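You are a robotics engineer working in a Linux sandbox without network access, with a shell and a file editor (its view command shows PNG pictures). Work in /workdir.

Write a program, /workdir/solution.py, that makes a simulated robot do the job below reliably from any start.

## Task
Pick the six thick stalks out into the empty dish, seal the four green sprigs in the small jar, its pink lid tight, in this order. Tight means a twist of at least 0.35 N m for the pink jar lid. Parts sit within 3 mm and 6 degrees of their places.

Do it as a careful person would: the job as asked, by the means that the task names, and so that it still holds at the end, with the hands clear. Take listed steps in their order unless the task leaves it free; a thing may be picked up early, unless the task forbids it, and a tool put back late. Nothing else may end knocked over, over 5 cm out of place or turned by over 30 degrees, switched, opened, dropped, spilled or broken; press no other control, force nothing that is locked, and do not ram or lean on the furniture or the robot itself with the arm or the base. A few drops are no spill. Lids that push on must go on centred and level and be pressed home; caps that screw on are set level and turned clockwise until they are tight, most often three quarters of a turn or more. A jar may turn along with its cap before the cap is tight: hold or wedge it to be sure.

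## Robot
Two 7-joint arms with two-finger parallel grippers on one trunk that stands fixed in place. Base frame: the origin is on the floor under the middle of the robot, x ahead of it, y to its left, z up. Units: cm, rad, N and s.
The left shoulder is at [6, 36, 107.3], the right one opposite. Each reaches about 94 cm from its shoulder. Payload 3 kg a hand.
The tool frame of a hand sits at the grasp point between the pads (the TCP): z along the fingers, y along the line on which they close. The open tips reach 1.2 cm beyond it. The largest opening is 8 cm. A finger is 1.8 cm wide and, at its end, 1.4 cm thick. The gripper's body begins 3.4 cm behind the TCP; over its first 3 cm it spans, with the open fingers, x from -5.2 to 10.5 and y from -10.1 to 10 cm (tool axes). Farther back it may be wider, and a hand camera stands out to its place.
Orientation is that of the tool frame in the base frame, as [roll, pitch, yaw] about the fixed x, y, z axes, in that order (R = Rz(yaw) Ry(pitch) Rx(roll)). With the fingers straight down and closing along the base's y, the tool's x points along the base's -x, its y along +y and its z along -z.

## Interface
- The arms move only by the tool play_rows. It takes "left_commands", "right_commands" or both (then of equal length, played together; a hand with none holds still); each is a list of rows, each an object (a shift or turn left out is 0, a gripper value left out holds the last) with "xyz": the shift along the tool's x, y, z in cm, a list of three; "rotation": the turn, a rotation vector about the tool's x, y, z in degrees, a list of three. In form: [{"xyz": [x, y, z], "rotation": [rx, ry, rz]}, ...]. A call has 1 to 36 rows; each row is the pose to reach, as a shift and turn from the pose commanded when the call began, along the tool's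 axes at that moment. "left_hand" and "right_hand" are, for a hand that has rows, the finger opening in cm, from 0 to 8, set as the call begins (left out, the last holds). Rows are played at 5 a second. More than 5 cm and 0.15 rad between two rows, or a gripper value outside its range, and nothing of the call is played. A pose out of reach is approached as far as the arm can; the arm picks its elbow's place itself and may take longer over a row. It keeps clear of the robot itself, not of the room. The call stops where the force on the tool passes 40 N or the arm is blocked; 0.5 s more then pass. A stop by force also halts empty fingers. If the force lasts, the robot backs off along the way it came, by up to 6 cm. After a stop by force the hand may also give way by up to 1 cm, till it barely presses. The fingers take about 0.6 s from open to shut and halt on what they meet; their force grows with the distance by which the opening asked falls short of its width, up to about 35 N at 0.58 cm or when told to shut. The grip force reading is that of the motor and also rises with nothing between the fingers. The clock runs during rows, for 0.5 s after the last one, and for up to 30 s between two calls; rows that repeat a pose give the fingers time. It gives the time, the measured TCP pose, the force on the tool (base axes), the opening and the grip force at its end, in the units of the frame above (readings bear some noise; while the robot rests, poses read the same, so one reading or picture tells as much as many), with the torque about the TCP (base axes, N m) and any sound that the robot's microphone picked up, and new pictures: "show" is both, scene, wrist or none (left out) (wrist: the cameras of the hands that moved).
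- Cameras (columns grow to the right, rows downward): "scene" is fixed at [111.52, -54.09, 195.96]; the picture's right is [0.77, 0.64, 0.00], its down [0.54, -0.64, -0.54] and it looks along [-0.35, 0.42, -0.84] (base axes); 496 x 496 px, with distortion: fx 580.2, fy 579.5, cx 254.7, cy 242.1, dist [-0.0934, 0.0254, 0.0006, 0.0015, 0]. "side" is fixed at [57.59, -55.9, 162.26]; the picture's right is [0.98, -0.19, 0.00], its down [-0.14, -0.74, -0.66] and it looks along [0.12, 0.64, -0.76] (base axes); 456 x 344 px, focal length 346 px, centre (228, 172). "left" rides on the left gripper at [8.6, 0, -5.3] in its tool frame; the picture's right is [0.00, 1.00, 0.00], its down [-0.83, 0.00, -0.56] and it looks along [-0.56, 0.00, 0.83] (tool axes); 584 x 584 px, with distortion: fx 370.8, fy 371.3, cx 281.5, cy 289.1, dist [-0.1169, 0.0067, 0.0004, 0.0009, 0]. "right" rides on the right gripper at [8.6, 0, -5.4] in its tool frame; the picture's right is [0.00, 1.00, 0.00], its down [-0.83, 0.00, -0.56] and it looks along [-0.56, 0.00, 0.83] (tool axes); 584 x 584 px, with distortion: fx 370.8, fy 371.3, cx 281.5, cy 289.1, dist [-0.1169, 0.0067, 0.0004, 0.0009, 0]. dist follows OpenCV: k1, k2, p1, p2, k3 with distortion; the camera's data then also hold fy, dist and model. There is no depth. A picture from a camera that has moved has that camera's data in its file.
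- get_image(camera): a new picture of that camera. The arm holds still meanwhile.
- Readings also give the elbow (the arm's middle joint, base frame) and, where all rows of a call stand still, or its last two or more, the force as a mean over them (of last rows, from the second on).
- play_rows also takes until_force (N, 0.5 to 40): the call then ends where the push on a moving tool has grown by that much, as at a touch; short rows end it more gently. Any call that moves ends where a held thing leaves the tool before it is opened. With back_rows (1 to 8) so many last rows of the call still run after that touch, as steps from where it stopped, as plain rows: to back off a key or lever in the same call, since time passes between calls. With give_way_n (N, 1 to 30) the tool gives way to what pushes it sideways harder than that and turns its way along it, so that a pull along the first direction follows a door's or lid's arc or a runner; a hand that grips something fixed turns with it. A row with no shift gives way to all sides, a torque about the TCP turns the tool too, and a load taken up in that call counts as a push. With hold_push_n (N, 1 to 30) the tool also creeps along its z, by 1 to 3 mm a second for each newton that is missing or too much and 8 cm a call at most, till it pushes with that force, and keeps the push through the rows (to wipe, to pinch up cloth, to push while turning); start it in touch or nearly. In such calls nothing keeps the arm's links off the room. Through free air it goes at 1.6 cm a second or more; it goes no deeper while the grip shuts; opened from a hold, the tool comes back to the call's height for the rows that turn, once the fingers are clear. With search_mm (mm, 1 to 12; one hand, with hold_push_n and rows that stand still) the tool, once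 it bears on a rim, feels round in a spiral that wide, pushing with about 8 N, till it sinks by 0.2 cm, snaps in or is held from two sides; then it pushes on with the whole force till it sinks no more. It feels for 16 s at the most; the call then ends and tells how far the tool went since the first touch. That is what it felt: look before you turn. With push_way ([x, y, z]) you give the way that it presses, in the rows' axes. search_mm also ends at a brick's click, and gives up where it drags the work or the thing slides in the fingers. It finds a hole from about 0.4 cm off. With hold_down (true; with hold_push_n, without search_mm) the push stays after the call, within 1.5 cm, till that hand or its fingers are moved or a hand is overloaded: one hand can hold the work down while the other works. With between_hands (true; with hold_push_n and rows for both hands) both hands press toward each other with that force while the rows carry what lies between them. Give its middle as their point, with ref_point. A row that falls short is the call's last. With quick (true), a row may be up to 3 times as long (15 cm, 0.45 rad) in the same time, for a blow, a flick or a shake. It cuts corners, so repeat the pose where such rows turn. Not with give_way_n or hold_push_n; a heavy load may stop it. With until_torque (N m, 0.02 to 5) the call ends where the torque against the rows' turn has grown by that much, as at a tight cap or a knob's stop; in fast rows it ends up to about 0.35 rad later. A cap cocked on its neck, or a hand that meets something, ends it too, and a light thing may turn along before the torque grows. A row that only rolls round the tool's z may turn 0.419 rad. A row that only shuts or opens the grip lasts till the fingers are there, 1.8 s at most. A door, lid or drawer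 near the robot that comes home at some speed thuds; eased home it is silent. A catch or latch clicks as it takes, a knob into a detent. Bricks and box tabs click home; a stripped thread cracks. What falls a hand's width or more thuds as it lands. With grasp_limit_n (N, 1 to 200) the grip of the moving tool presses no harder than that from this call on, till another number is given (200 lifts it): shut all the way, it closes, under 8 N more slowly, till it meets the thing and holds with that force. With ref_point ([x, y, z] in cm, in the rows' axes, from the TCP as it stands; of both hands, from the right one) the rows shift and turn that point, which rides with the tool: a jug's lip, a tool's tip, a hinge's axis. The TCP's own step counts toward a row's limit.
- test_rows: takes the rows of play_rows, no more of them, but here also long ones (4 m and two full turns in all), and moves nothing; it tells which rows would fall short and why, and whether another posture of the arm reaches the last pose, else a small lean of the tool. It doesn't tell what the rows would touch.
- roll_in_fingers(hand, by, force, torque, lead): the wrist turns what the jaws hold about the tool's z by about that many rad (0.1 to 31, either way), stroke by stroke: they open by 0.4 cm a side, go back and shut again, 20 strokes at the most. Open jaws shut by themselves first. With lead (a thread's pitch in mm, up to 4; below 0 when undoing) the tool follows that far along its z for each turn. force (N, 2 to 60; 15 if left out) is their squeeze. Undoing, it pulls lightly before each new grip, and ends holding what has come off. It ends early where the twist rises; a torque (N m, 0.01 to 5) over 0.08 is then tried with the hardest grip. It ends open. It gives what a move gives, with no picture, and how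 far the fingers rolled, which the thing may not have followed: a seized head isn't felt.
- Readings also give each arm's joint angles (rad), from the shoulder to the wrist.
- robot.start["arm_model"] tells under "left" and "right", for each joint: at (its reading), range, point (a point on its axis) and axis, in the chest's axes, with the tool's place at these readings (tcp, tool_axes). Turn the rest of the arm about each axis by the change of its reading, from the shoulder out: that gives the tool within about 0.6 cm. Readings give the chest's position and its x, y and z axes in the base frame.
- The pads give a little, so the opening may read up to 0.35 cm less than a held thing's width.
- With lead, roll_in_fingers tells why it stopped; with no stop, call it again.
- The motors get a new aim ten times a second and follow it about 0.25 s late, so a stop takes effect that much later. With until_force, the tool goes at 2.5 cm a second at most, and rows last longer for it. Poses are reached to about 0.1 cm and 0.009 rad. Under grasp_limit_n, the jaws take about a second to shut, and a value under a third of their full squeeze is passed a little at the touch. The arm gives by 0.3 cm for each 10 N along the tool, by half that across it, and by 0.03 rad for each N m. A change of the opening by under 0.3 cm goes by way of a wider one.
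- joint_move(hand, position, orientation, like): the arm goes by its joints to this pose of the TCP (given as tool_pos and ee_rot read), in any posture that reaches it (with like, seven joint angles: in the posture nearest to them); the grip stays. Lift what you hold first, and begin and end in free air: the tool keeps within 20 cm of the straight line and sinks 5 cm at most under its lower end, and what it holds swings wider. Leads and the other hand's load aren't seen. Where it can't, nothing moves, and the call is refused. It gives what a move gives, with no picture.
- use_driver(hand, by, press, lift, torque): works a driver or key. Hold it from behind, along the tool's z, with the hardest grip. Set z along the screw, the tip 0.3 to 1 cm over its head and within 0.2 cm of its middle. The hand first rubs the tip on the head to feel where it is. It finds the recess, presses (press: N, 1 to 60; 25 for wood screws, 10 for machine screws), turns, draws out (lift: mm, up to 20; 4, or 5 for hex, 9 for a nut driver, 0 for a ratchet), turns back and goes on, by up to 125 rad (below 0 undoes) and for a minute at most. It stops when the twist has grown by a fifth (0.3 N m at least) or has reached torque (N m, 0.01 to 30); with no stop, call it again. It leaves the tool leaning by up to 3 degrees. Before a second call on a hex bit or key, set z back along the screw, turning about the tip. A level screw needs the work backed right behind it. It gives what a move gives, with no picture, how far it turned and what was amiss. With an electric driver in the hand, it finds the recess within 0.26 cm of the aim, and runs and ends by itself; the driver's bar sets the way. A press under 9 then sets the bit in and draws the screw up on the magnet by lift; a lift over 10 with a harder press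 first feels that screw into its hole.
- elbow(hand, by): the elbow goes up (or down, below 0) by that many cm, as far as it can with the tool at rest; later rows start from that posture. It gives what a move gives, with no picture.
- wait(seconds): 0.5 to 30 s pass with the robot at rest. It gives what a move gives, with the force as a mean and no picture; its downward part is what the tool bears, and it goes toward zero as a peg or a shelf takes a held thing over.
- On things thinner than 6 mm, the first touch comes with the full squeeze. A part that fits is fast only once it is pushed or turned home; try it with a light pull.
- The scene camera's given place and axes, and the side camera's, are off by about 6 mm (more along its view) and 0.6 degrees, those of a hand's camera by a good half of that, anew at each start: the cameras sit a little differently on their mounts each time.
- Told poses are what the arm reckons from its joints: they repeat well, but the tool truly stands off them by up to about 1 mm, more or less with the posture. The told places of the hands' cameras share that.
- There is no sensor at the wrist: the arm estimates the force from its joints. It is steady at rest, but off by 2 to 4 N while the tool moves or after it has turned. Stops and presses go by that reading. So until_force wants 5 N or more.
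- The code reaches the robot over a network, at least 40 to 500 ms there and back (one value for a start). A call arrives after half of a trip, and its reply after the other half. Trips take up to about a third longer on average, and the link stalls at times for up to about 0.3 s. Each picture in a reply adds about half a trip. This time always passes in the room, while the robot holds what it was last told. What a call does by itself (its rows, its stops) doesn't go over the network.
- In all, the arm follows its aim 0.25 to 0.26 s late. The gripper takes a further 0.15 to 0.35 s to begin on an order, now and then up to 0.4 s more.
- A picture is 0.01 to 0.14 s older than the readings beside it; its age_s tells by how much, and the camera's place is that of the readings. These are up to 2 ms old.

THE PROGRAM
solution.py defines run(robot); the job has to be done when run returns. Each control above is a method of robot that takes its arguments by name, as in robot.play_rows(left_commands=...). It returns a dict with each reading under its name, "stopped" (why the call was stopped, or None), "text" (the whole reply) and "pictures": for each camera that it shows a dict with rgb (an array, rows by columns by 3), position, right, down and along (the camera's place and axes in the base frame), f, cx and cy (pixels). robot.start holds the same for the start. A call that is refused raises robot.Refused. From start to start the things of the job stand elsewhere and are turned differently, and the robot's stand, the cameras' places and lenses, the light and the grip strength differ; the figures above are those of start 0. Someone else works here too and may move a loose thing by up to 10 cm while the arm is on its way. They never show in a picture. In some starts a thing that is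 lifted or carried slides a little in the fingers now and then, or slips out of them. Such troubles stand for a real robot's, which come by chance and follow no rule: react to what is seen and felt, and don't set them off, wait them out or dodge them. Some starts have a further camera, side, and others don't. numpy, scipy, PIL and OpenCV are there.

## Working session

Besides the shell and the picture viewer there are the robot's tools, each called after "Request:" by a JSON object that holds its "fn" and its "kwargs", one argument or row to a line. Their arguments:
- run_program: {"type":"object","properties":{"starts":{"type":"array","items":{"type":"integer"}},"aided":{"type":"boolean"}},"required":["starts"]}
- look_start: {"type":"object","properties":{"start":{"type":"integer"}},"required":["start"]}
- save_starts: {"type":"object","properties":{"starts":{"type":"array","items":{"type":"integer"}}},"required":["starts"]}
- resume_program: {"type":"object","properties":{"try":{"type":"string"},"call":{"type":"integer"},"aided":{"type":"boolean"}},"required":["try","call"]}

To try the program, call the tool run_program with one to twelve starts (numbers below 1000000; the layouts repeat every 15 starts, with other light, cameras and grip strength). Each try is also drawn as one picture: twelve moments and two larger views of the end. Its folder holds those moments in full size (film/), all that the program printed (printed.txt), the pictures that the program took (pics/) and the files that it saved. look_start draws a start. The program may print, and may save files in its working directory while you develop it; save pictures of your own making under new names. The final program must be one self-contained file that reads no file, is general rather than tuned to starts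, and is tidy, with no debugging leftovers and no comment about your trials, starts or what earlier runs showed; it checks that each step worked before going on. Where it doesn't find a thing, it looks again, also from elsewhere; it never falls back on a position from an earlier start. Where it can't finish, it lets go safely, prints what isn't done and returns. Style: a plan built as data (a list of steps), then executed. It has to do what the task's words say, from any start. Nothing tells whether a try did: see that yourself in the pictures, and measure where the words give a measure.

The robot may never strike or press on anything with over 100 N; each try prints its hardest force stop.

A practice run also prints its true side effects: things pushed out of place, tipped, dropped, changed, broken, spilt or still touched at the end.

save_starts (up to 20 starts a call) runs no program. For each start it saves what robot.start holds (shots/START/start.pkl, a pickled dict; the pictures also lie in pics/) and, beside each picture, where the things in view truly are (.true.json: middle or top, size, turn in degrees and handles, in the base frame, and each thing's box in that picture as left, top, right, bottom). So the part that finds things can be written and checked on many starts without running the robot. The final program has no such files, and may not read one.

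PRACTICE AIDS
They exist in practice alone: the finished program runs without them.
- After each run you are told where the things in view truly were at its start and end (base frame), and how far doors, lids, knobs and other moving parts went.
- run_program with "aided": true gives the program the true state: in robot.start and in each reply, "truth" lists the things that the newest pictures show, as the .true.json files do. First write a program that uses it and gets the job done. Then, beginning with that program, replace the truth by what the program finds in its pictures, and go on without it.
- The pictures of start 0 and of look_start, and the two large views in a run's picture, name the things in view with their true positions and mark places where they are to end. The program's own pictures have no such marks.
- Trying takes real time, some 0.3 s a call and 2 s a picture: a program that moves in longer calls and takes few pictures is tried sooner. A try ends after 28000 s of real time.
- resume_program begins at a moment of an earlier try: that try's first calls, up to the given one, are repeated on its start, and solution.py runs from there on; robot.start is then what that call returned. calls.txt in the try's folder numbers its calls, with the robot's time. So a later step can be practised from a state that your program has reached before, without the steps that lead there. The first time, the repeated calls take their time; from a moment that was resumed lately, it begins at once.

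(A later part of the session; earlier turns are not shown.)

Request:
{"fn": "run_program", "kwargs": {
  "starts": [185,186,187,188,189,190,191,192,193,194],
  "aided": false
}}

```text
start 185: the program ran to its end; ended at 1059 s after 468 calls; force stops 0; side effects: none; picture: runs/040_start185/film.png
truly, at the start (base frame, cm): empty steel dish middle [69.0, -22.3, 77.5], turned 97.0 degrees; thick stalk middle [79.4, 28.3, 76.3], turned -100.0 degrees; thick stalk middle [65.1, 26.2, 76.3], turned -161.0 degrees; thick stalk middle [71.0, -3.0, 76.6], turned 40.0 degrees; thick stalk middle [62.6, 0.9, 76.6], turned -107.0 degrees; thick stalk middle [70.5, 3.2, 76.6], turned 18.0 degrees; thick stalk middle [54.6, 12.8, 76.3], turned -107.0 degrees; sample jar middle [81.6, 37.7, 80.4], turned -6.0 degrees; green sprig middle [71.9, 26.4, 76.9], turned -142.0 degrees; green sprig middle [83.9, 13.1, 76.9], turned 171.0 degrees; green sprig middle [58.2, 26.7, 76.9], turned 69.0 degrees; green sprig middle [82.8, 1.7, 76.9], turned 94.0 degrees; pink jar lid middle [64.2, 33.9, 76.8], turned -97.0 degrees; picking tray middle [67.5, 6.0, 78.2], turned 0.0 degrees
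truly, at the end (base frame, cm): empty steel dish middle [69.0, -22.3, 77.5], turned 97.0 degrees; thick stalk middle [63.3, -20.9, 76.6], turned 54.0 degrees; thick stalk middle [69.2, -22.6, 76.6], turned 96.0 degrees; thick stalk middle [71.3, -22.0, 76.6], turned 96.0 degrees; thick stalk middle [75.8, -21.6, 76.6], turned -83.0 degrees; thick stalk middle [73.1, -21.7, 76.6], turned 96.0 degrees; thick stalk middle [64.8, -21.9, 76.6], turned 52.0 degrees; sample jar middle [82.6, 39.0, 80.4], turned -10.0 degrees; green sprig middle [83.2, 37.7, 77.4], turned 31.0 degrees; green sprig middle [82.8, 37.7, 79.2], turned -168.0 degrees; green sprig middle [83.4, 40.2, 77.6], turned 147.0 degrees; green sprig middle [81.2, 39.0, 77.3], turned -96.0 degrees; pink jar lid middle [82.6, 39.0, 84.3], turned -101.0 degrees; teapot lid middle [81.0, -58.3, 101.4], turned -80.0 degrees; teapot middle [81.0, -58.0, 95.7], turned -80.0 degrees; teacup middle [76.0, -78.0, 94.1], turned -110.0 degrees
truly, parts that move: kettle switch turns from 0 (shut) to 14 (open) degrees: 0 at the start, 0 to 0 on the way, 0 at the end; scale tare button slides from 0 (shut) to 2 (open) mm: -0 at the start, -0 to -0 on the way, -0 at the end
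Done.

start 186: the program ran to its end; ended at 1517 s after 516 calls; force stops 0; side effects: none; picture: runs/040_start186/film.png
truly, at the start (base frame, cm): empty steel dish middle [69.5, -22.3, 77.5], turned -79.0 degrees; thick stalk middle [62.1, 16.8, 76.6], turned -33.0 degrees; thick stalk middle [69.6, -0.8, 76.6], turned 1.0 degrees; thick stalk middle [83.3, 11.7, 76.3], turned 53.0 degrees; thick stalk middle [72.4, -4.6, 76.6], turned 163.0 degrees; thick stalk middle [78.4, 30.2, 76.3], turned -116.0 degrees; thick stalk middle [57.1, 24.8, 76.3], turned -161.0 degrees; sample jar middle [74.7, 40.9, 80.4], turned 95.0 degrees; green sprig middle [53.8, 5.4, 76.9], turned 106.0 degrees; green sprig middle [61.0, 39.1, 76.9], turned -126.0 degrees; green sprig middle [53.7, 13.2, 76.9], turned 102.0 degrees; green sprig middle [81.4, 2.6, 76.9], turned 96.0 degrees; pink jar lid middle [63.0, 30.9, 76.8], turned -87.0 degrees; picking tray middle [67.5, 6.0, 78.2], turned 0.0 degrees
truly, at the end (base frame, cm): empty steel dish middle [69.5, -22.3, 77.5], turned -79.0 degrees; thick stalk middle [63.3, -24.5, 76.6], turned -57.0 degrees; thick stalk middle [74.0, -21.5, 76.6], turned 100.0 degrees; thick stalk middle [69.2, -20.2, 76.6], turned -35.0 degrees; thick stalk middle [75.7, -21.1, 76.6], turned -80.0 degrees; thick stalk middle [67.4, -21.6, 76.6], turned 148.0 degrees; thick stalk middle [65.1, -23.2, 76.6], turned 145.0 degrees; sample jar middle [74.1, 40.2, 80.4], turned 84.0 degrees; green sprig middle [72.7, 39.6, 77.3], turned 109.0 degrees; green sprig middle [74.3, 41.6, 77.7], turned 0.0 degrees; green sprig middle [73.9, 39.6, 78.9], turned 100.0 degrees; green sprig middle [75.3, 39.5, 77.3], turned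 67.0 degrees; pink jar lid middle [74.1, 40.2, 84.3], turned -99.0 degrees; teapot lid middle [81.0, -58.3, 101.4], turned -80.0 degrees; teapot middle [81.0, -58.0, 95.7], turned -80.0 degrees; teacup middle [76.0, -78.0, 94.1], turned -110.0 degrees
Done.

start 187: the program ran to its end; ended at 1396 s after 571 calls; force stops 0; side effects: none; picture: runs/040_start187/film.png
truly, at the start (base frame, cm): empty steel dish middle [69.0, -26.7, 77.5], turned -91.0 degrees; thick stalk middle [63.4, -2.7, 76.6], turned -98.0 degrees; thick stalk middle [75.7, -14.8, 76.3], turned -161.0 degrees; thick stalk middle [81.9, 16.9, 76.3], turned 149.0 degrees; thick stalk middle [82.8, 1.1, 76.3], turned -72.0 degrees; thick stalk middle [66.3, 41.2, 76.3], turned -61.0 degrees; thick stalk middle [60.3, 3.0, 76.6], turned 97.0 degrees; sample jar middle [74.6, 29.7, 80.4], turned 154.0 degrees; green sprig middle [59.0, 31.0, 76.9], turned -115.0 degrees; green sprig middle [55.0, 9.3, 76.9], turned -100.0 degrees; green sprig middle [58.3, 23.7, 76.9], turned 14.0 degrees; green sprig middle [70.2, 6.7, 77.2], turned -16.0 degrees; pink jar lid middle [66.3, 27.6, 76.8], turned -83.0 degrees; picking tray middle [67.5, 6.0, 78.2], turned 0.0 degrees; small screw lid middle [86.0, 26.0, 76.7], turned -90.0 degrees
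truly, at the end (base frame, cm): empty steel dish middle [69.0, -26.7, 77.5], turned -91.0 degrees; thick stalk middle [73.5, -26.8, 76.6], turned -92.0 degrees; thick stalk middle [69.1, -26.7, 76.6], turned -93.0 degrees; thick stalk middle [67.0, -26.8, 76.6], turned 83.0 degrees; thick stalk middle [62.4, -25.4, 76.6], turned -94.0 degrees; thick stalk middle [64.8, -25.7, 76.6], turned -97.0 degrees; thick stalk middle [71.2, -27.0, 76.6], turned 89.0 degrees; sample jar middle [74.6, 29.4, 80.4], turned 140.0 degrees; green sprig middle [73.6, 30.5, 78.8], turned -132.0 degrees; green sprig middle [75.5, 30.2, 77.3], turned -14.0 degrees; green sprig middle [73.6, 28.4, 77.4], turned -44.0 degrees; green sprig middle [75.3, 28.6, 78.6], turned -51.0 degrees; pink jar lid middle [74.6, 29.4, 84.3], turned -96.0 degrees; teapot lid middle [81.0, -58.3, 101.4], turned -80.0 degrees; teapot middle [81.0, -58.0, 95.7], turned -80.0 degrees; teacup middle [76.0, -78.0, 94.1], turned -110.0 degrees
truly, parts that move: kettle switch turns from 0 (shut) to 14 (open) degrees: 0 at the start, 0 to 0 on the way, 0 at the end; scale tare button slides from 0 (shut) to 2 (open) mm: -0 at the start, -0 to -0 on the way, -0 at the end
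Done.

start 188: the program ran to its end; ended at 1473 s after 580 calls; force stops 0; side effects: none; picture: runs/040_start188/film.png
truly, at the start (base frame, cm): empty steel dish middle [65.3, -24.3, 77.5], turned -90.0 degrees; thick stalk middle [80.3, -5.4, 76.3], turned -102.0 degrees; thick stalk middle [65.7, 4.2, 76.6], turned -34.0 degrees; thick stalk middle [74.9, 1.8, 76.6], turned 96.0 degrees; thick stalk middle [61.9, -2.4, 76.6], turned -81.0 degrees; thick stalk middle [61.6, 12.0, 76.6], turned 41.0 degrees; thick stalk middle [67.8, -2.8, 76.6], turned 108.0 degrees; sample jar middle [62.8, 44.1, 80.4], turned -142.0 degrees; green sprig middle [77.2, 27.0, 76.9], turned 143.0 degrees; green sprig middle [71.1, 41.5, 76.9], turned 30.0 degrees; green sprig middle [67.2, 26.5, 76.9], turned -118.0 degrees; green sprig middle [57.0, 25.4, 76.9], turned -54.0 degrees; pink jar lid middle [65.2, 34.8, 76.8], turned -78.0 degrees; picking tray middle [66.9, 5.4, 78.2], turned 1.0 degrees; batch card middle [88.5, -25.0, 76.1], turned -87.0 degrees; tongs middle [96.6, -8.4, 77.5], turned 2.0 degrees
truly, at the end (base frame, cm): empty steel dish middle [65.3, -24.3, 77.5], turned -90.0 degrees; thick stalk middle [69.8, -23.1, 76.6], turned -67.0 degrees; thick stalk middle [64.9, -24.4, 76.6], turned 88.0 degrees; thick stalk middle [67.3, -22.1, 76.6], turned 109.0 degrees; thick stalk middle [63.0, -24.3, 76.6], turned -89.0 degrees; thick stalk middle [59.0, -24.3, 76.6], turned 90.0 degrees; thick stalk middle [61.0, -24.2, 76.6], turned 89.0 degrees; sample jar middle [63.1, 44.2, 80.4], turned -152.0 degrees; green sprig middle [62.7, 44.0, 77.3], turned 139.0 degrees; green sprig middle [62.2, 43.2, 79.4], turned 42.0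 degrees; green sprig middle [64.4, 44.9, 79.3], turned -62.0 degrees; green sprig middle [64.1, 45.3, 77.4], turned -41.0 degrees; pink jar lid middle [63.1, 44.2, 84.3], turned -86.0 degrees; teapot lid middle [81.0, -58.3, 101.4], turned -80.0 degrees; teapot middle [81.0, -58.0, 95.7], turned -80.0 degrees; teacup middle [76.0, -78.0, 94.1], turned -110.0 degrees
Done.

start 189: the program ran to its end; ended at 1410 s after 546 calls; force stops 0; side effects: none; picture: runs/040_start189/film.png
truly, at the start (base frame, cm): empty steel dish middle [69.7, -23.9, 77.5], turned -89.0 degrees; thick stalk middle [82.4, -4.8, 76.3], turned 64.0 degrees; thick stalk middle [62.2, 2.1, 76.6], turned 169.0 degrees; thick stalk middle [73.7, -0.9, 76.6], turned 84.0 degrees; thick stalk middle [53.9, -5.3, 76.3], turned -90.0 degrees; thick stalk middle [71.9, 14.3, 76.6], turned -52.0 degrees; thick stalk middle [63.5, -12.7, 76.3], turned 179.0 degrees; sample jar middle [66.3, 28.9, 80.4], turned 1.0 degrees; green sprig middle [56.7, 25.5, 76.9], turned -178.0 degrees; green sprig middle [76.7, 34.6, 76.9], turned 49.0 degrees; green sprig middle [53.6, 9.0, 76.9], turned 83.0 degrees; green sprig middle [82.1, 7.0, 76.9], turned -55.0 degrees; pink jar lid middle [58.5, 34.7, 76.8], turned -109.0 degrees; picking tray middle [67.5, 6.0, 78.2], turned 0.0 degrees
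truly, at the end (base frame, cm): empty steel dish middle [69.7, -25.1, 77.5], turned -89.0 degrees; thick stalk middle [69.9, -25.0, 76.6], turned 92.0 degrees; thick stalk middle [72.1, -24.9, 76.6], turned 90.0 degrees; thick stalk middle [66.4, -25.0, 76.6], turned 92.0 degrees; thick stalk middle [65.4, -25.0, 76.6], turned -88.0 degrees; thick stalk middle [63.0, -24.3, 76.6], turned -93.0 degrees; thick stalk middle [67.6, -25.0, 76.6], turned -89.0 degrees; sample jar middle [66.9, 28.7, 80.4], turned -7.0 degrees; green sprig middle [67.8, 29.6, 78.1], turned -151.0 degrees; green sprig middle [67.5, 27.4, 77.3], turned 38.0 degrees; green sprig middle [65.7, 29.6, 77.4], turned 57.0 degrees; green sprig middle [66.1, 27.6, 78.9], turned -11.0 degrees; pink jar lid middle [66.9, 28.7, 84.3], turned -117.0 degrees; teapot lid middle [81.1, -58.3, 101.4], turned -80.0 degrees; teapot middle [81.0, -58.0, 95.7], turned -80.0 degrees; teacup middle [76.0, -78.0, 94.1], turned -110.0 degrees
Done.

start 190: the program ran to its end; ended at 1547 s after 578 calls; force stops 0; side effects: none; picture: runs/040_start190/film.png
truly, at the start (base frame, cm): empty steel dish middle [73.7, -14.6, 77.5], turned -114.0 degrees; thick stalk middle [77.5, 16.0, 76.6], turned -98.0 degrees; thick stalk middle [73.1, 18.9, 76.6], turned 81.0 degrees; thick stalk middle [86.4, 12.8, 76.3], turned -132.0 degrees; thick stalk middle [59.0, 7.0, 76.3], turned 84.0 degrees; thick stalk middle [77.9, 38.4, 76.3], turned -26.0 degrees; sample jar middle [75.0, 46.8, 80.4], turned 70.0 degrees; green sprig middle [84.6, 43.0, 76.9], turned -160.0 degrees; green sprig middle [86.9, 28.0, 76.9], turned 57.0 degrees; green sprig middle [76.6, 22.8, 77.2], turned -95.0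 degrees; green sprig middle [72.1, 7.7, 77.2], turned -90.0 degrees; pink jar lid middle [67.9, 40.3, 76.8], turned -71.0 degrees; picking tray middle [72.5, 16.0, 78.2], turned 0.0 degrees
truly, at the end (base frame, cm): empty steel dish middle [73.7, -14.6, 77.5], turned -114.0 degrees; thick stalk middle [68.4, -12.2, 76.6], turned -114.0 degrees; thick stalk middle [73.9, -14.1, 76.6], turned 56.0 degrees; thick stalk middle [67.8, -12.0, 76.6], turned -114.0 degrees; thick stalk middle [71.5, -13.6, 76.6], turned 66.0 degrees; thick stalk middle [77.6, -16.4, 76.6], turned -116.0 degrees; thick stalk middle [70.8, -13.3, 76.6], turned -114.0 degrees; sample jar middle [75.3, 45.9, 80.4], turned 62.0 degrees; green sprig middle [75.9, 44.6, 79.2], turned -157.0 degrees; green sprig middle [74.6, 46.8, 77.8], turned 128.0 degrees; green sprig middle [76.8, 46.2, 77.4], turned -79.0 degrees; green sprig middle [74.7, 44.7, 77.4], turned -16.0 degrees; pink jar lid middle [75.3, 45.9, 84.3], turned -80.0 degrees; teapot lid middle [86.0, -48.3, 101.4], turned -80.0 degrees; teacup middle [81.0, -68.0, 94.1], turned -110.0 degrees; teapot middle [86.0, -48.0, 95.7], turned -80.0 degrees
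truly, parts that move: scale power button slides from 0 (shut) to 2 (open) mm: -0 at the start, -0 to -0 on the way, -0 at the end
Done.

start 191: the program ran to its end; ended at 1474 s after 576 calls; force stops 0; side effects: none; picture: runs/040_start191/film.png
truly, at the start (base frame, cm): empty steel dish middle [66.6, -26.6, 77.5], turned 85.0 degrees; thick stalk middle [82.8, 5.5, 76.3], turned 82.0 degrees; thick stalk middle [66.3, 4.8, 76.6], turned -35.0 degrees; thick stalk middle [73.1, -2.2, 76.6], turned -76.0 degrees; thick stalk middle [67.5, -13.1, 76.3], turned -180.0 degrees; thick stalk middle [74.8, 10.8, 76.6], turned 103.0 degrees; thick stalk middle [66.4, 14.9, 76.6], turned 53.0 degrees; sample jar middle [77.1, 30.1, 80.4], turned 103.0 degrees; green sprig middle [75.2, 37.4, 76.9], turned 110.0 degrees; green sprig middle [53.7, 3.6, 76.9], turned -179.0 degrees; green sprig middle [77.9, -12.7, 76.9], turned -29.0 degrees; green sprig middle [61.2, -0.5, 77.2], turned 159.0 degrees; pink jar lid middle [62.2, 33.3, 76.8], turned -97.0 degrees; teapot middle [81.0, -58.0, 95.7], turned -80.0 degrees; teapot lid middle [81.1, -58.3, 101.4], turned -80.0 degrees; picking tray middle [67.5, 6.0, 78.2], turned 0.0 degrees
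truly, at the end (base frame, cm): empty steel dish middle [66.6, -26.6, 77.5], turned 85.0 degrees; thick stalk middle [60.3, -26.1, 76.6], turned 87.0 degrees; thick stalk middle [64.5, -26.2, 76.6], turned -95.0 degrees; thick stalk middle [71.0, -26.9, 76.6], turned -96.0 degrees; thick stalk middle [62.3, -26.3, 76.6], turned -95.0 degrees; thick stalk middle [66.6, -26.7, 76.6], turned 83.0 degrees; thick stalk middle [69.1, -26.9, 76.6], turned 85.0 degrees; sample jar middle [78.4, 31.5, 80.4], turned 45.0 degrees; green sprig middle [77.2, 32.1, 77.4], turned -127.0 degrees; green sprig middle [79.6, 31.9, 77.4], turned -91.0 degrees; green sprig middle [78.3, 32.2, 79.2], turned -49.0 degrees; green sprig middle [78.0, 30.0, 77.9], turned -111.0 degrees; pink jar lid middle [78.4, 31.5, 84.3], turned -105.0 degrees; teapot lid middle [81.1, -58.3, 101.4], turned -80.0 degrees; teapot middle [81.0, -58.0, 95.7], turned -80.0 degrees; teacup middle [76.0, -78.0, 94.1], turned -110.0 degrees
Done.

start 192: the program ran to its end; ended at 1267 s after 522 calls; force stops 0; side effects: none; picture: runs/040_start192/film.png
truly, at the start (base frame, cm): empty steel dish middle [70.1, -24.2, 77.5], turned 117.0 degrees; thick stalk middle [69.2, 27.3, 76.3], turned -37.0 degrees; thick stalk middle [53.6, 23.5, 76.3], turned -109.0 degrees; thick stalk middle [71.0, -3.0, 76.6], turned 40.0 degrees; thick stalk middle [63.0, 0.5, 76.6], turned 104.0 degrees; thick stalk middle [54.8, -5.1, 76.3], turned 103.0 degrees; thick stalk middle [54.0, 5.1, 76.3], turned -107.0 degrees; sample jar middle [72.2, 35.8, 80.4], turned 33.0 degrees; green sprig middle [83.2, 34.4, 76.9], turned -53.0 degrees; green sprig middle [82.2, 16.4, 76.9], turned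 -108.0 degrees; green sprig middle [73.7, 3.0, 77.2], turned 114.0 degrees; green sprig middle [72.3, 15.0, 77.2], turned -162.0 degrees; pink jar lid middle [60.7, 31.3, 76.8], turned -114.0 degrees; picking tray middle [67.5, 6.0, 78.2], turned 0.0 degrees; batch card middle [88.5, -25.0, 76.1], turned -87.0 degrees; teapot lid middle [81.0, -58.3, 101.4], turned -80.0 degrees
truly, at the end (base frame, cm): empty steel dish middle [70.1, -24.2, 77.5], turned 117.0 degrees; thick stalk middle [70.2, -23.6, 76.6], turned 139.0 degrees; thick stalk middle [67.6, -24.6, 76.6], turned -65.0 degrees; thick stalk middle [63.2, -27.6, 76.6], turned 119.0 degrees; thick stalk middle [77.0, -20.6, 76.6], turned 117.0 degrees; thick stalk middle [74.1, -22.1, 76.6], turned 117.0 degrees; thick stalk middle [66.4, -26.2, 76.6], turned -63.0 degrees; sample jar middle [72.6, 35.6, 80.4], turned 16.0 degrees; green sprig middle [73.6, 35.8, 78.9], turned 25.0 degrees; green sprig middle [71.1, 35.6, 77.9], turned -95.0 degrees; green sprig middle [73.1, 34.2, 77.4], turned -164.0 degrees; green sprig middle [73.0, 37.0, 77.3], turned 175.0 degrees; pink jar lid middle [72.6, 35.6, 84.3], turned -127.0 degrees; teapot lid middle [81.0, -58.3, 101.4], turned -80.0 degrees; teapot middle [81.0, -58.0, 95.7], turned -80.0 degrees; teacup middle [76.0, -78.0, 94.1], turned -110.0 degrees
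truly, parts that move: scale tare button slides from 0 (shut) to 2 (open) mm: -0 at the start, -0 to -0 on the way, -0 at the end
Done.

start 193: the program ran to its end; ended at 2051 s after 765 calls; force stops 0; side effects: thick stalk on the floor; picture: runs/040_start193/film.png
truly, at the start (base frame, cm): empty steel dish middle [69.0, -22.2, 77.5], turned -88.0 degrees; thick stalk middle [82.6, 14.8, 76.3], turned -114.0 degrees; thick stalk middle [58.1, 27.2, 76.3], turned 124.0 degrees; thick stalk middle [71.2, -5.6, 76.6], turned 161.0 degrees; thick stalk middle [55.1, -10.3, 76.3], turned -90.0 degrees; thick stalk middle [54.1, 7.1, 76.3], turned 72.0 degrees; thick stalk middle [73.3, 8.0, 76.6], turned -123.0 degrees; sample jar middle [76.1, 43.3, 80.4], turned -87.0 degrees; green sprig middle [70.9, 14.9, 77.2], turned -19.0 degrees; green sprig middle [61.8, -1.0, 77.2], turned -61.0 degrees; green sprig middle [82.2, 6.3, 76.9], turned -73.0 degrees; green sprig middle [65.7, 5.9, 77.2], turned 5.0 degrees; pink jar lid middle [67.8, 31.1, 76.8], turned -63.0 degrees; teapot lid middle [81.0, -58.3, 101.4], turned -80.0 degrees; picking tray middle [67.5, 6.0, 78.2], turned 0.0 degrees; teapot middle [81.0, -58.0, 95.7], turned -80.0 degrees
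truly, at the end (base frame, cm): empty steel dish middle [69.3, -22.0, 77.5], turned -88.0 degrees; thick stalk middle [62.2, -21.4, 76.6], turned -85.0 degrees; thick stalk middle [66.8, -21.1, 76.6], turned 85.0 degrees; thick stalk middle [69.4, -22.1, 76.6], turned 91.0 degrees; thick stalk middle [64.7, -22.1, 76.6], turned -89.0 degrees; thick stalk middle [71.9, -22.1, 76.6], turned -88.0 degrees; sample jar middle [76.1, 43.3, 80.4], turned -87.0 degrees; green sprig middle [72.8, 14.8, 77.2], turned -25.0 degrees; green sprig middle [61.4, -0.1, 77.2], turned -70.0 degrees; green sprig middle [82.2, 6.3, 76.9], turned -73.0 degrees; green sprig middle [65.8, 6.0, 77.2], turned -9.0 degrees; pink jar lid middle [67.8, 31.1, 76.8], turned -63.0 degrees; picking tray middle [68.1, 6.3, 78.2], turned -6.0 degrees; teapot lid middle [81.0, -58.3, 101.4], turned -80.0 degrees; teapot middle [81.0, -58.0, 95.7], turned -80.0 degrees; teacup middle [76.0, -78.0, 94.1], turned -110.0 degrees
Could not pick the six stalks into the dish: only 5 of the 6 stalks are in place.
Not done: pick the six stalks into the dish; take stray leaves back to the tray; look into the empty jar; put the four sprigs into the jar; slide the tray and the dish back; set the lid on the jar; run the lid down its thread; tighten the lid; check the closed jar; take the hands away.

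start 194: the program ran to its end; ended at 1368 s after 477 calls; force stops 0; side effects: none; picture: runs/040_start194/film.png
truly, at the start (base frame, cm): empty steel dish middle [65.6, -22.0, 77.5], turned -91.0 degrees; thick stalk middle [78.3, 27.8, 76.3], turned -77.0 degrees; thick stalk middle [66.3, 4.8, 76.6], turned -35.0 degrees; thick stalk middle [81.9, 16.4, 76.3], turned -95.0 degrees; thick stalk middle [80.5, -1.9, 76.3], turned 94.0 degrees; thick stalk middle [82.1, 6.9, 76.3], turned -117.0 degrees; thick stalk middle [66.1, 38.3, 76.3], turned 41.0 degrees; sample jar middle [73.0, 29.5, 80.4], turned -90.0 degrees; green sprig middle [76.8, 42.0, 76.9], turned -67.0 degrees; green sprig middle [85.4, 34.2, 76.9], turned -162.0 degrees; green sprig middle [54.7, -8.4, 76.9], turned -88.0 degrees; green sprig middle [59.1, 39.7, 76.9], turned -146.0 degrees; pink jar lid middle [62.0, 30.0, 76.8], turned -90.0 degrees; picking tray middle [67.5, 6.0, 78.2], turned 0.0 degrees; small screw lid middle [86.0, 26.0, 76.7], turned -90.0 degrees
truly, at the end (base frame, cm): empty steel dish middle [65.6, -22.0, 77.5], turned -91.0 degrees; thick stalk middle [63.8, -20.8, 76.6], turned -91.0 degrees; thick stalk middle [65.8, -22.0, 76.6], turned -91.0 degrees; thick stalk middle [60.1, -21.5, 76.6], turned 88.0 degrees; thick stalk middle [70.0, -21.8, 76.6], turned 90.0 degrees; thick stalk middle [67.7, -21.8, 76.6], turned 84.0 degrees; thick stalk middle [62.6, -20.8, 76.6], turned -91.0 degrees; sample jar middle [72.9, 29.4, 80.4], turned -97.0 degrees; green sprig middle [72.6, 30.2, 77.4], turned -160.0 degrees; green sprig middle [73.6, 29.3, 79.1], turned -134.0 degrees; green sprig middle [71.6, 30.0, 79.2], turned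 -116.0 degrees; green sprig middle [73.2, 28.3, 77.3], turned -159.0 degrees; pink jar lid middle [72.9, 29.4, 84.3], turned -115.0 degrees; teapot lid middle [81.1, -58.3, 101.4], turned -80.0 degrees; teapot middle [81.0, -58.0, 95.7], turned -80.0 degrees; teacup middle [76.0, -78.0, 94.1], turned -110.0 degrees
truly, parts that move: scale tare button slides from 0 (shut) to 2 (open) mm: -0 at the start, -0 to -0 on the way, -0 at the end
Done.
```

View /workdir/runs/040_start193/film.png

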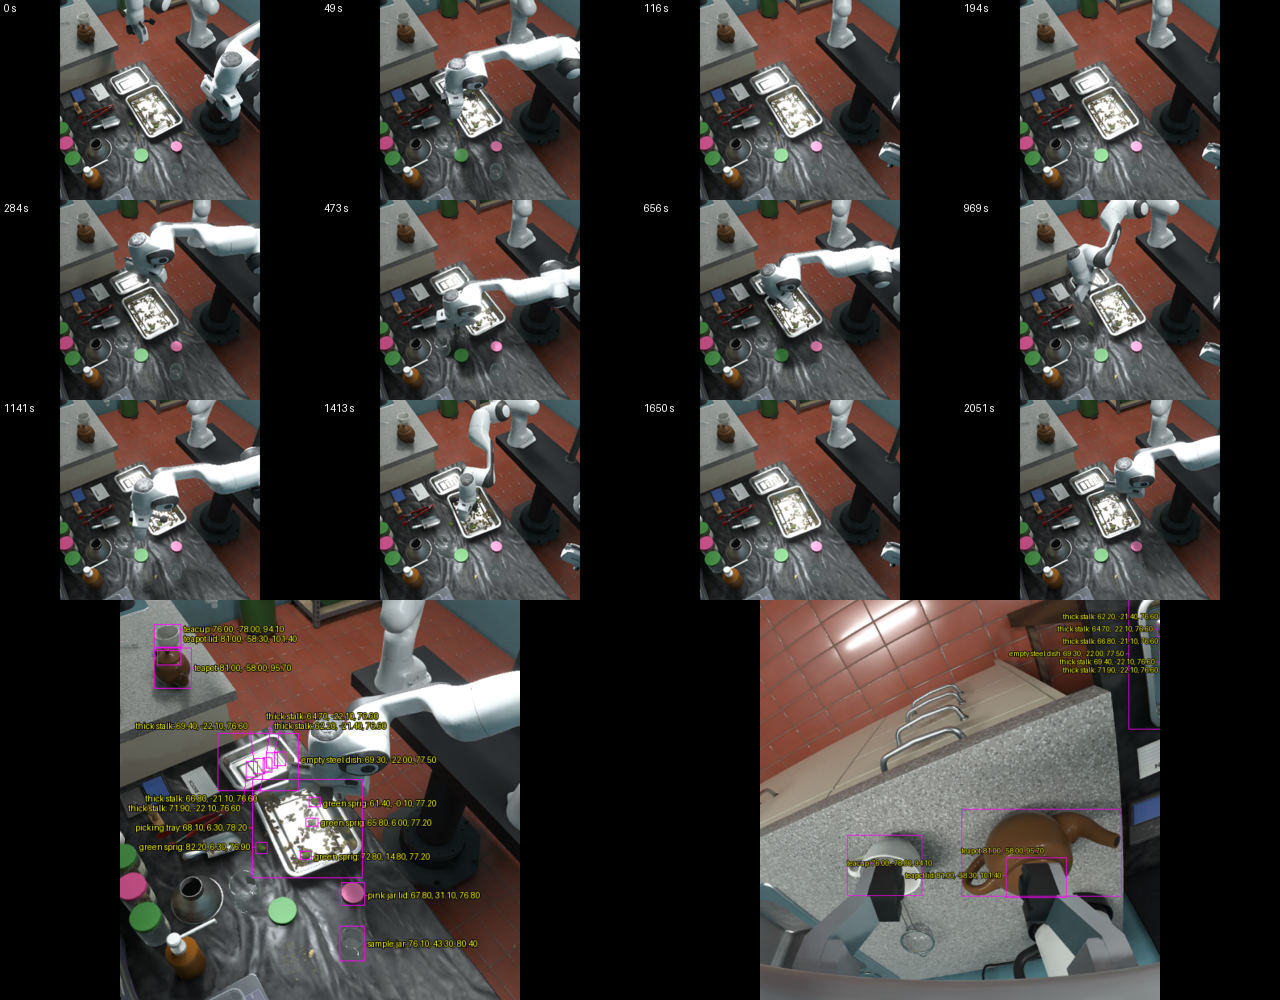

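```bash
cd /workdir && ls runs/040_start193 && ls runs/040_start193/pics | wc -l && head -c 1500 runs/040_start193/calls.txt; echo; wc runs/040_start193/calls.txt; wc -l src/*
```

```text
calls.txt
film
film.png
pics
printed.txt
solution.py
568
1 2.2 s play_rows
2 5.6 s play_rows
3 6.8 s play_rows
4 7.0 s get_image
5 9.0 s play_rows
6 9.1 s get_image
7 11.2 s play_rows
8 11.3 s get_image
9 13.4 s play_rows
10 13.5 s get_image
11 16.8 s play_rows
12 18.0 s play_rows
13 18.2 s get_image
14 20.1 s play_rows
15 20.2 s get_image
16 22.3 s play_rows
17 22.4 s get_image
18 24.5 s play_rows
19 24.6 s get_image
20 27.9 s play_rows
21 34.6 s play_rows
22 38.7 s play_rows
23 38.9 s get_image
24 42.0 s play_rows
25 42.1 s get_image
26 44.4 s play_rows
27 44.5 s get_image
28 46.4 s play_rows
29 46.5 s get_image
30 48.6 s play_rows
31 48.8 s get_image
32 52.3 s play_rows
33 52.4 s get_image
34 55.5 s play_rows
35 55.6 s get_image
36 57.9 s play_rows
37 58.0 s get_image
38 59.9 s play_rows
39 60.0 s get_image
40 67.9 s play_rows
41 71.0 s play_rows
42 71.1 s get_image
43 73.4 s play_rows
44 73.5 s get_image
45 76.0 s play_rows
46 76.1 s get_image
47 79.6 s play_rows
48 79.8 s get_image
49 83.3 s play_rows
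50 83.5 s get_image
51 85.7 s play_rows
52 85.9 s get_image
53 88.4 s play_rows
54 88.5 s get_image
55 116.0 s play_rows
56 120.4 s play_rows
57 120.5 s get_image
58 126.4 s play_rows
59 126.5 s get_image
60 136.2 s play_rows
61 141.0 s play_rows
62 144.6 s play_rows
63 147.3 s play_rows
64 147.4 s get_image
65 153.3 s play_rows
66 153.4 s get_image
67 162.6 s play_rows
68 168.5 s play_rows
69 172.9 s play_rows
70 173.1 s get_image
71 176.2 s play_rows
72 180.0 s play_rows
73 180.9 s play_rows
74 183.7 s play_rows
75 185.3 s play
  765  3060 17058 runs/040_start193/calls.txt
    89 src/a_head.py
   208 src/b_view.py
   196 src/c_arm.py
   146 src/d_find.py
   213 src/e_small.py
   237 src/f_grasp.py
   259 src/g_look.py
   618 src/h_job.py
  1966 total
```

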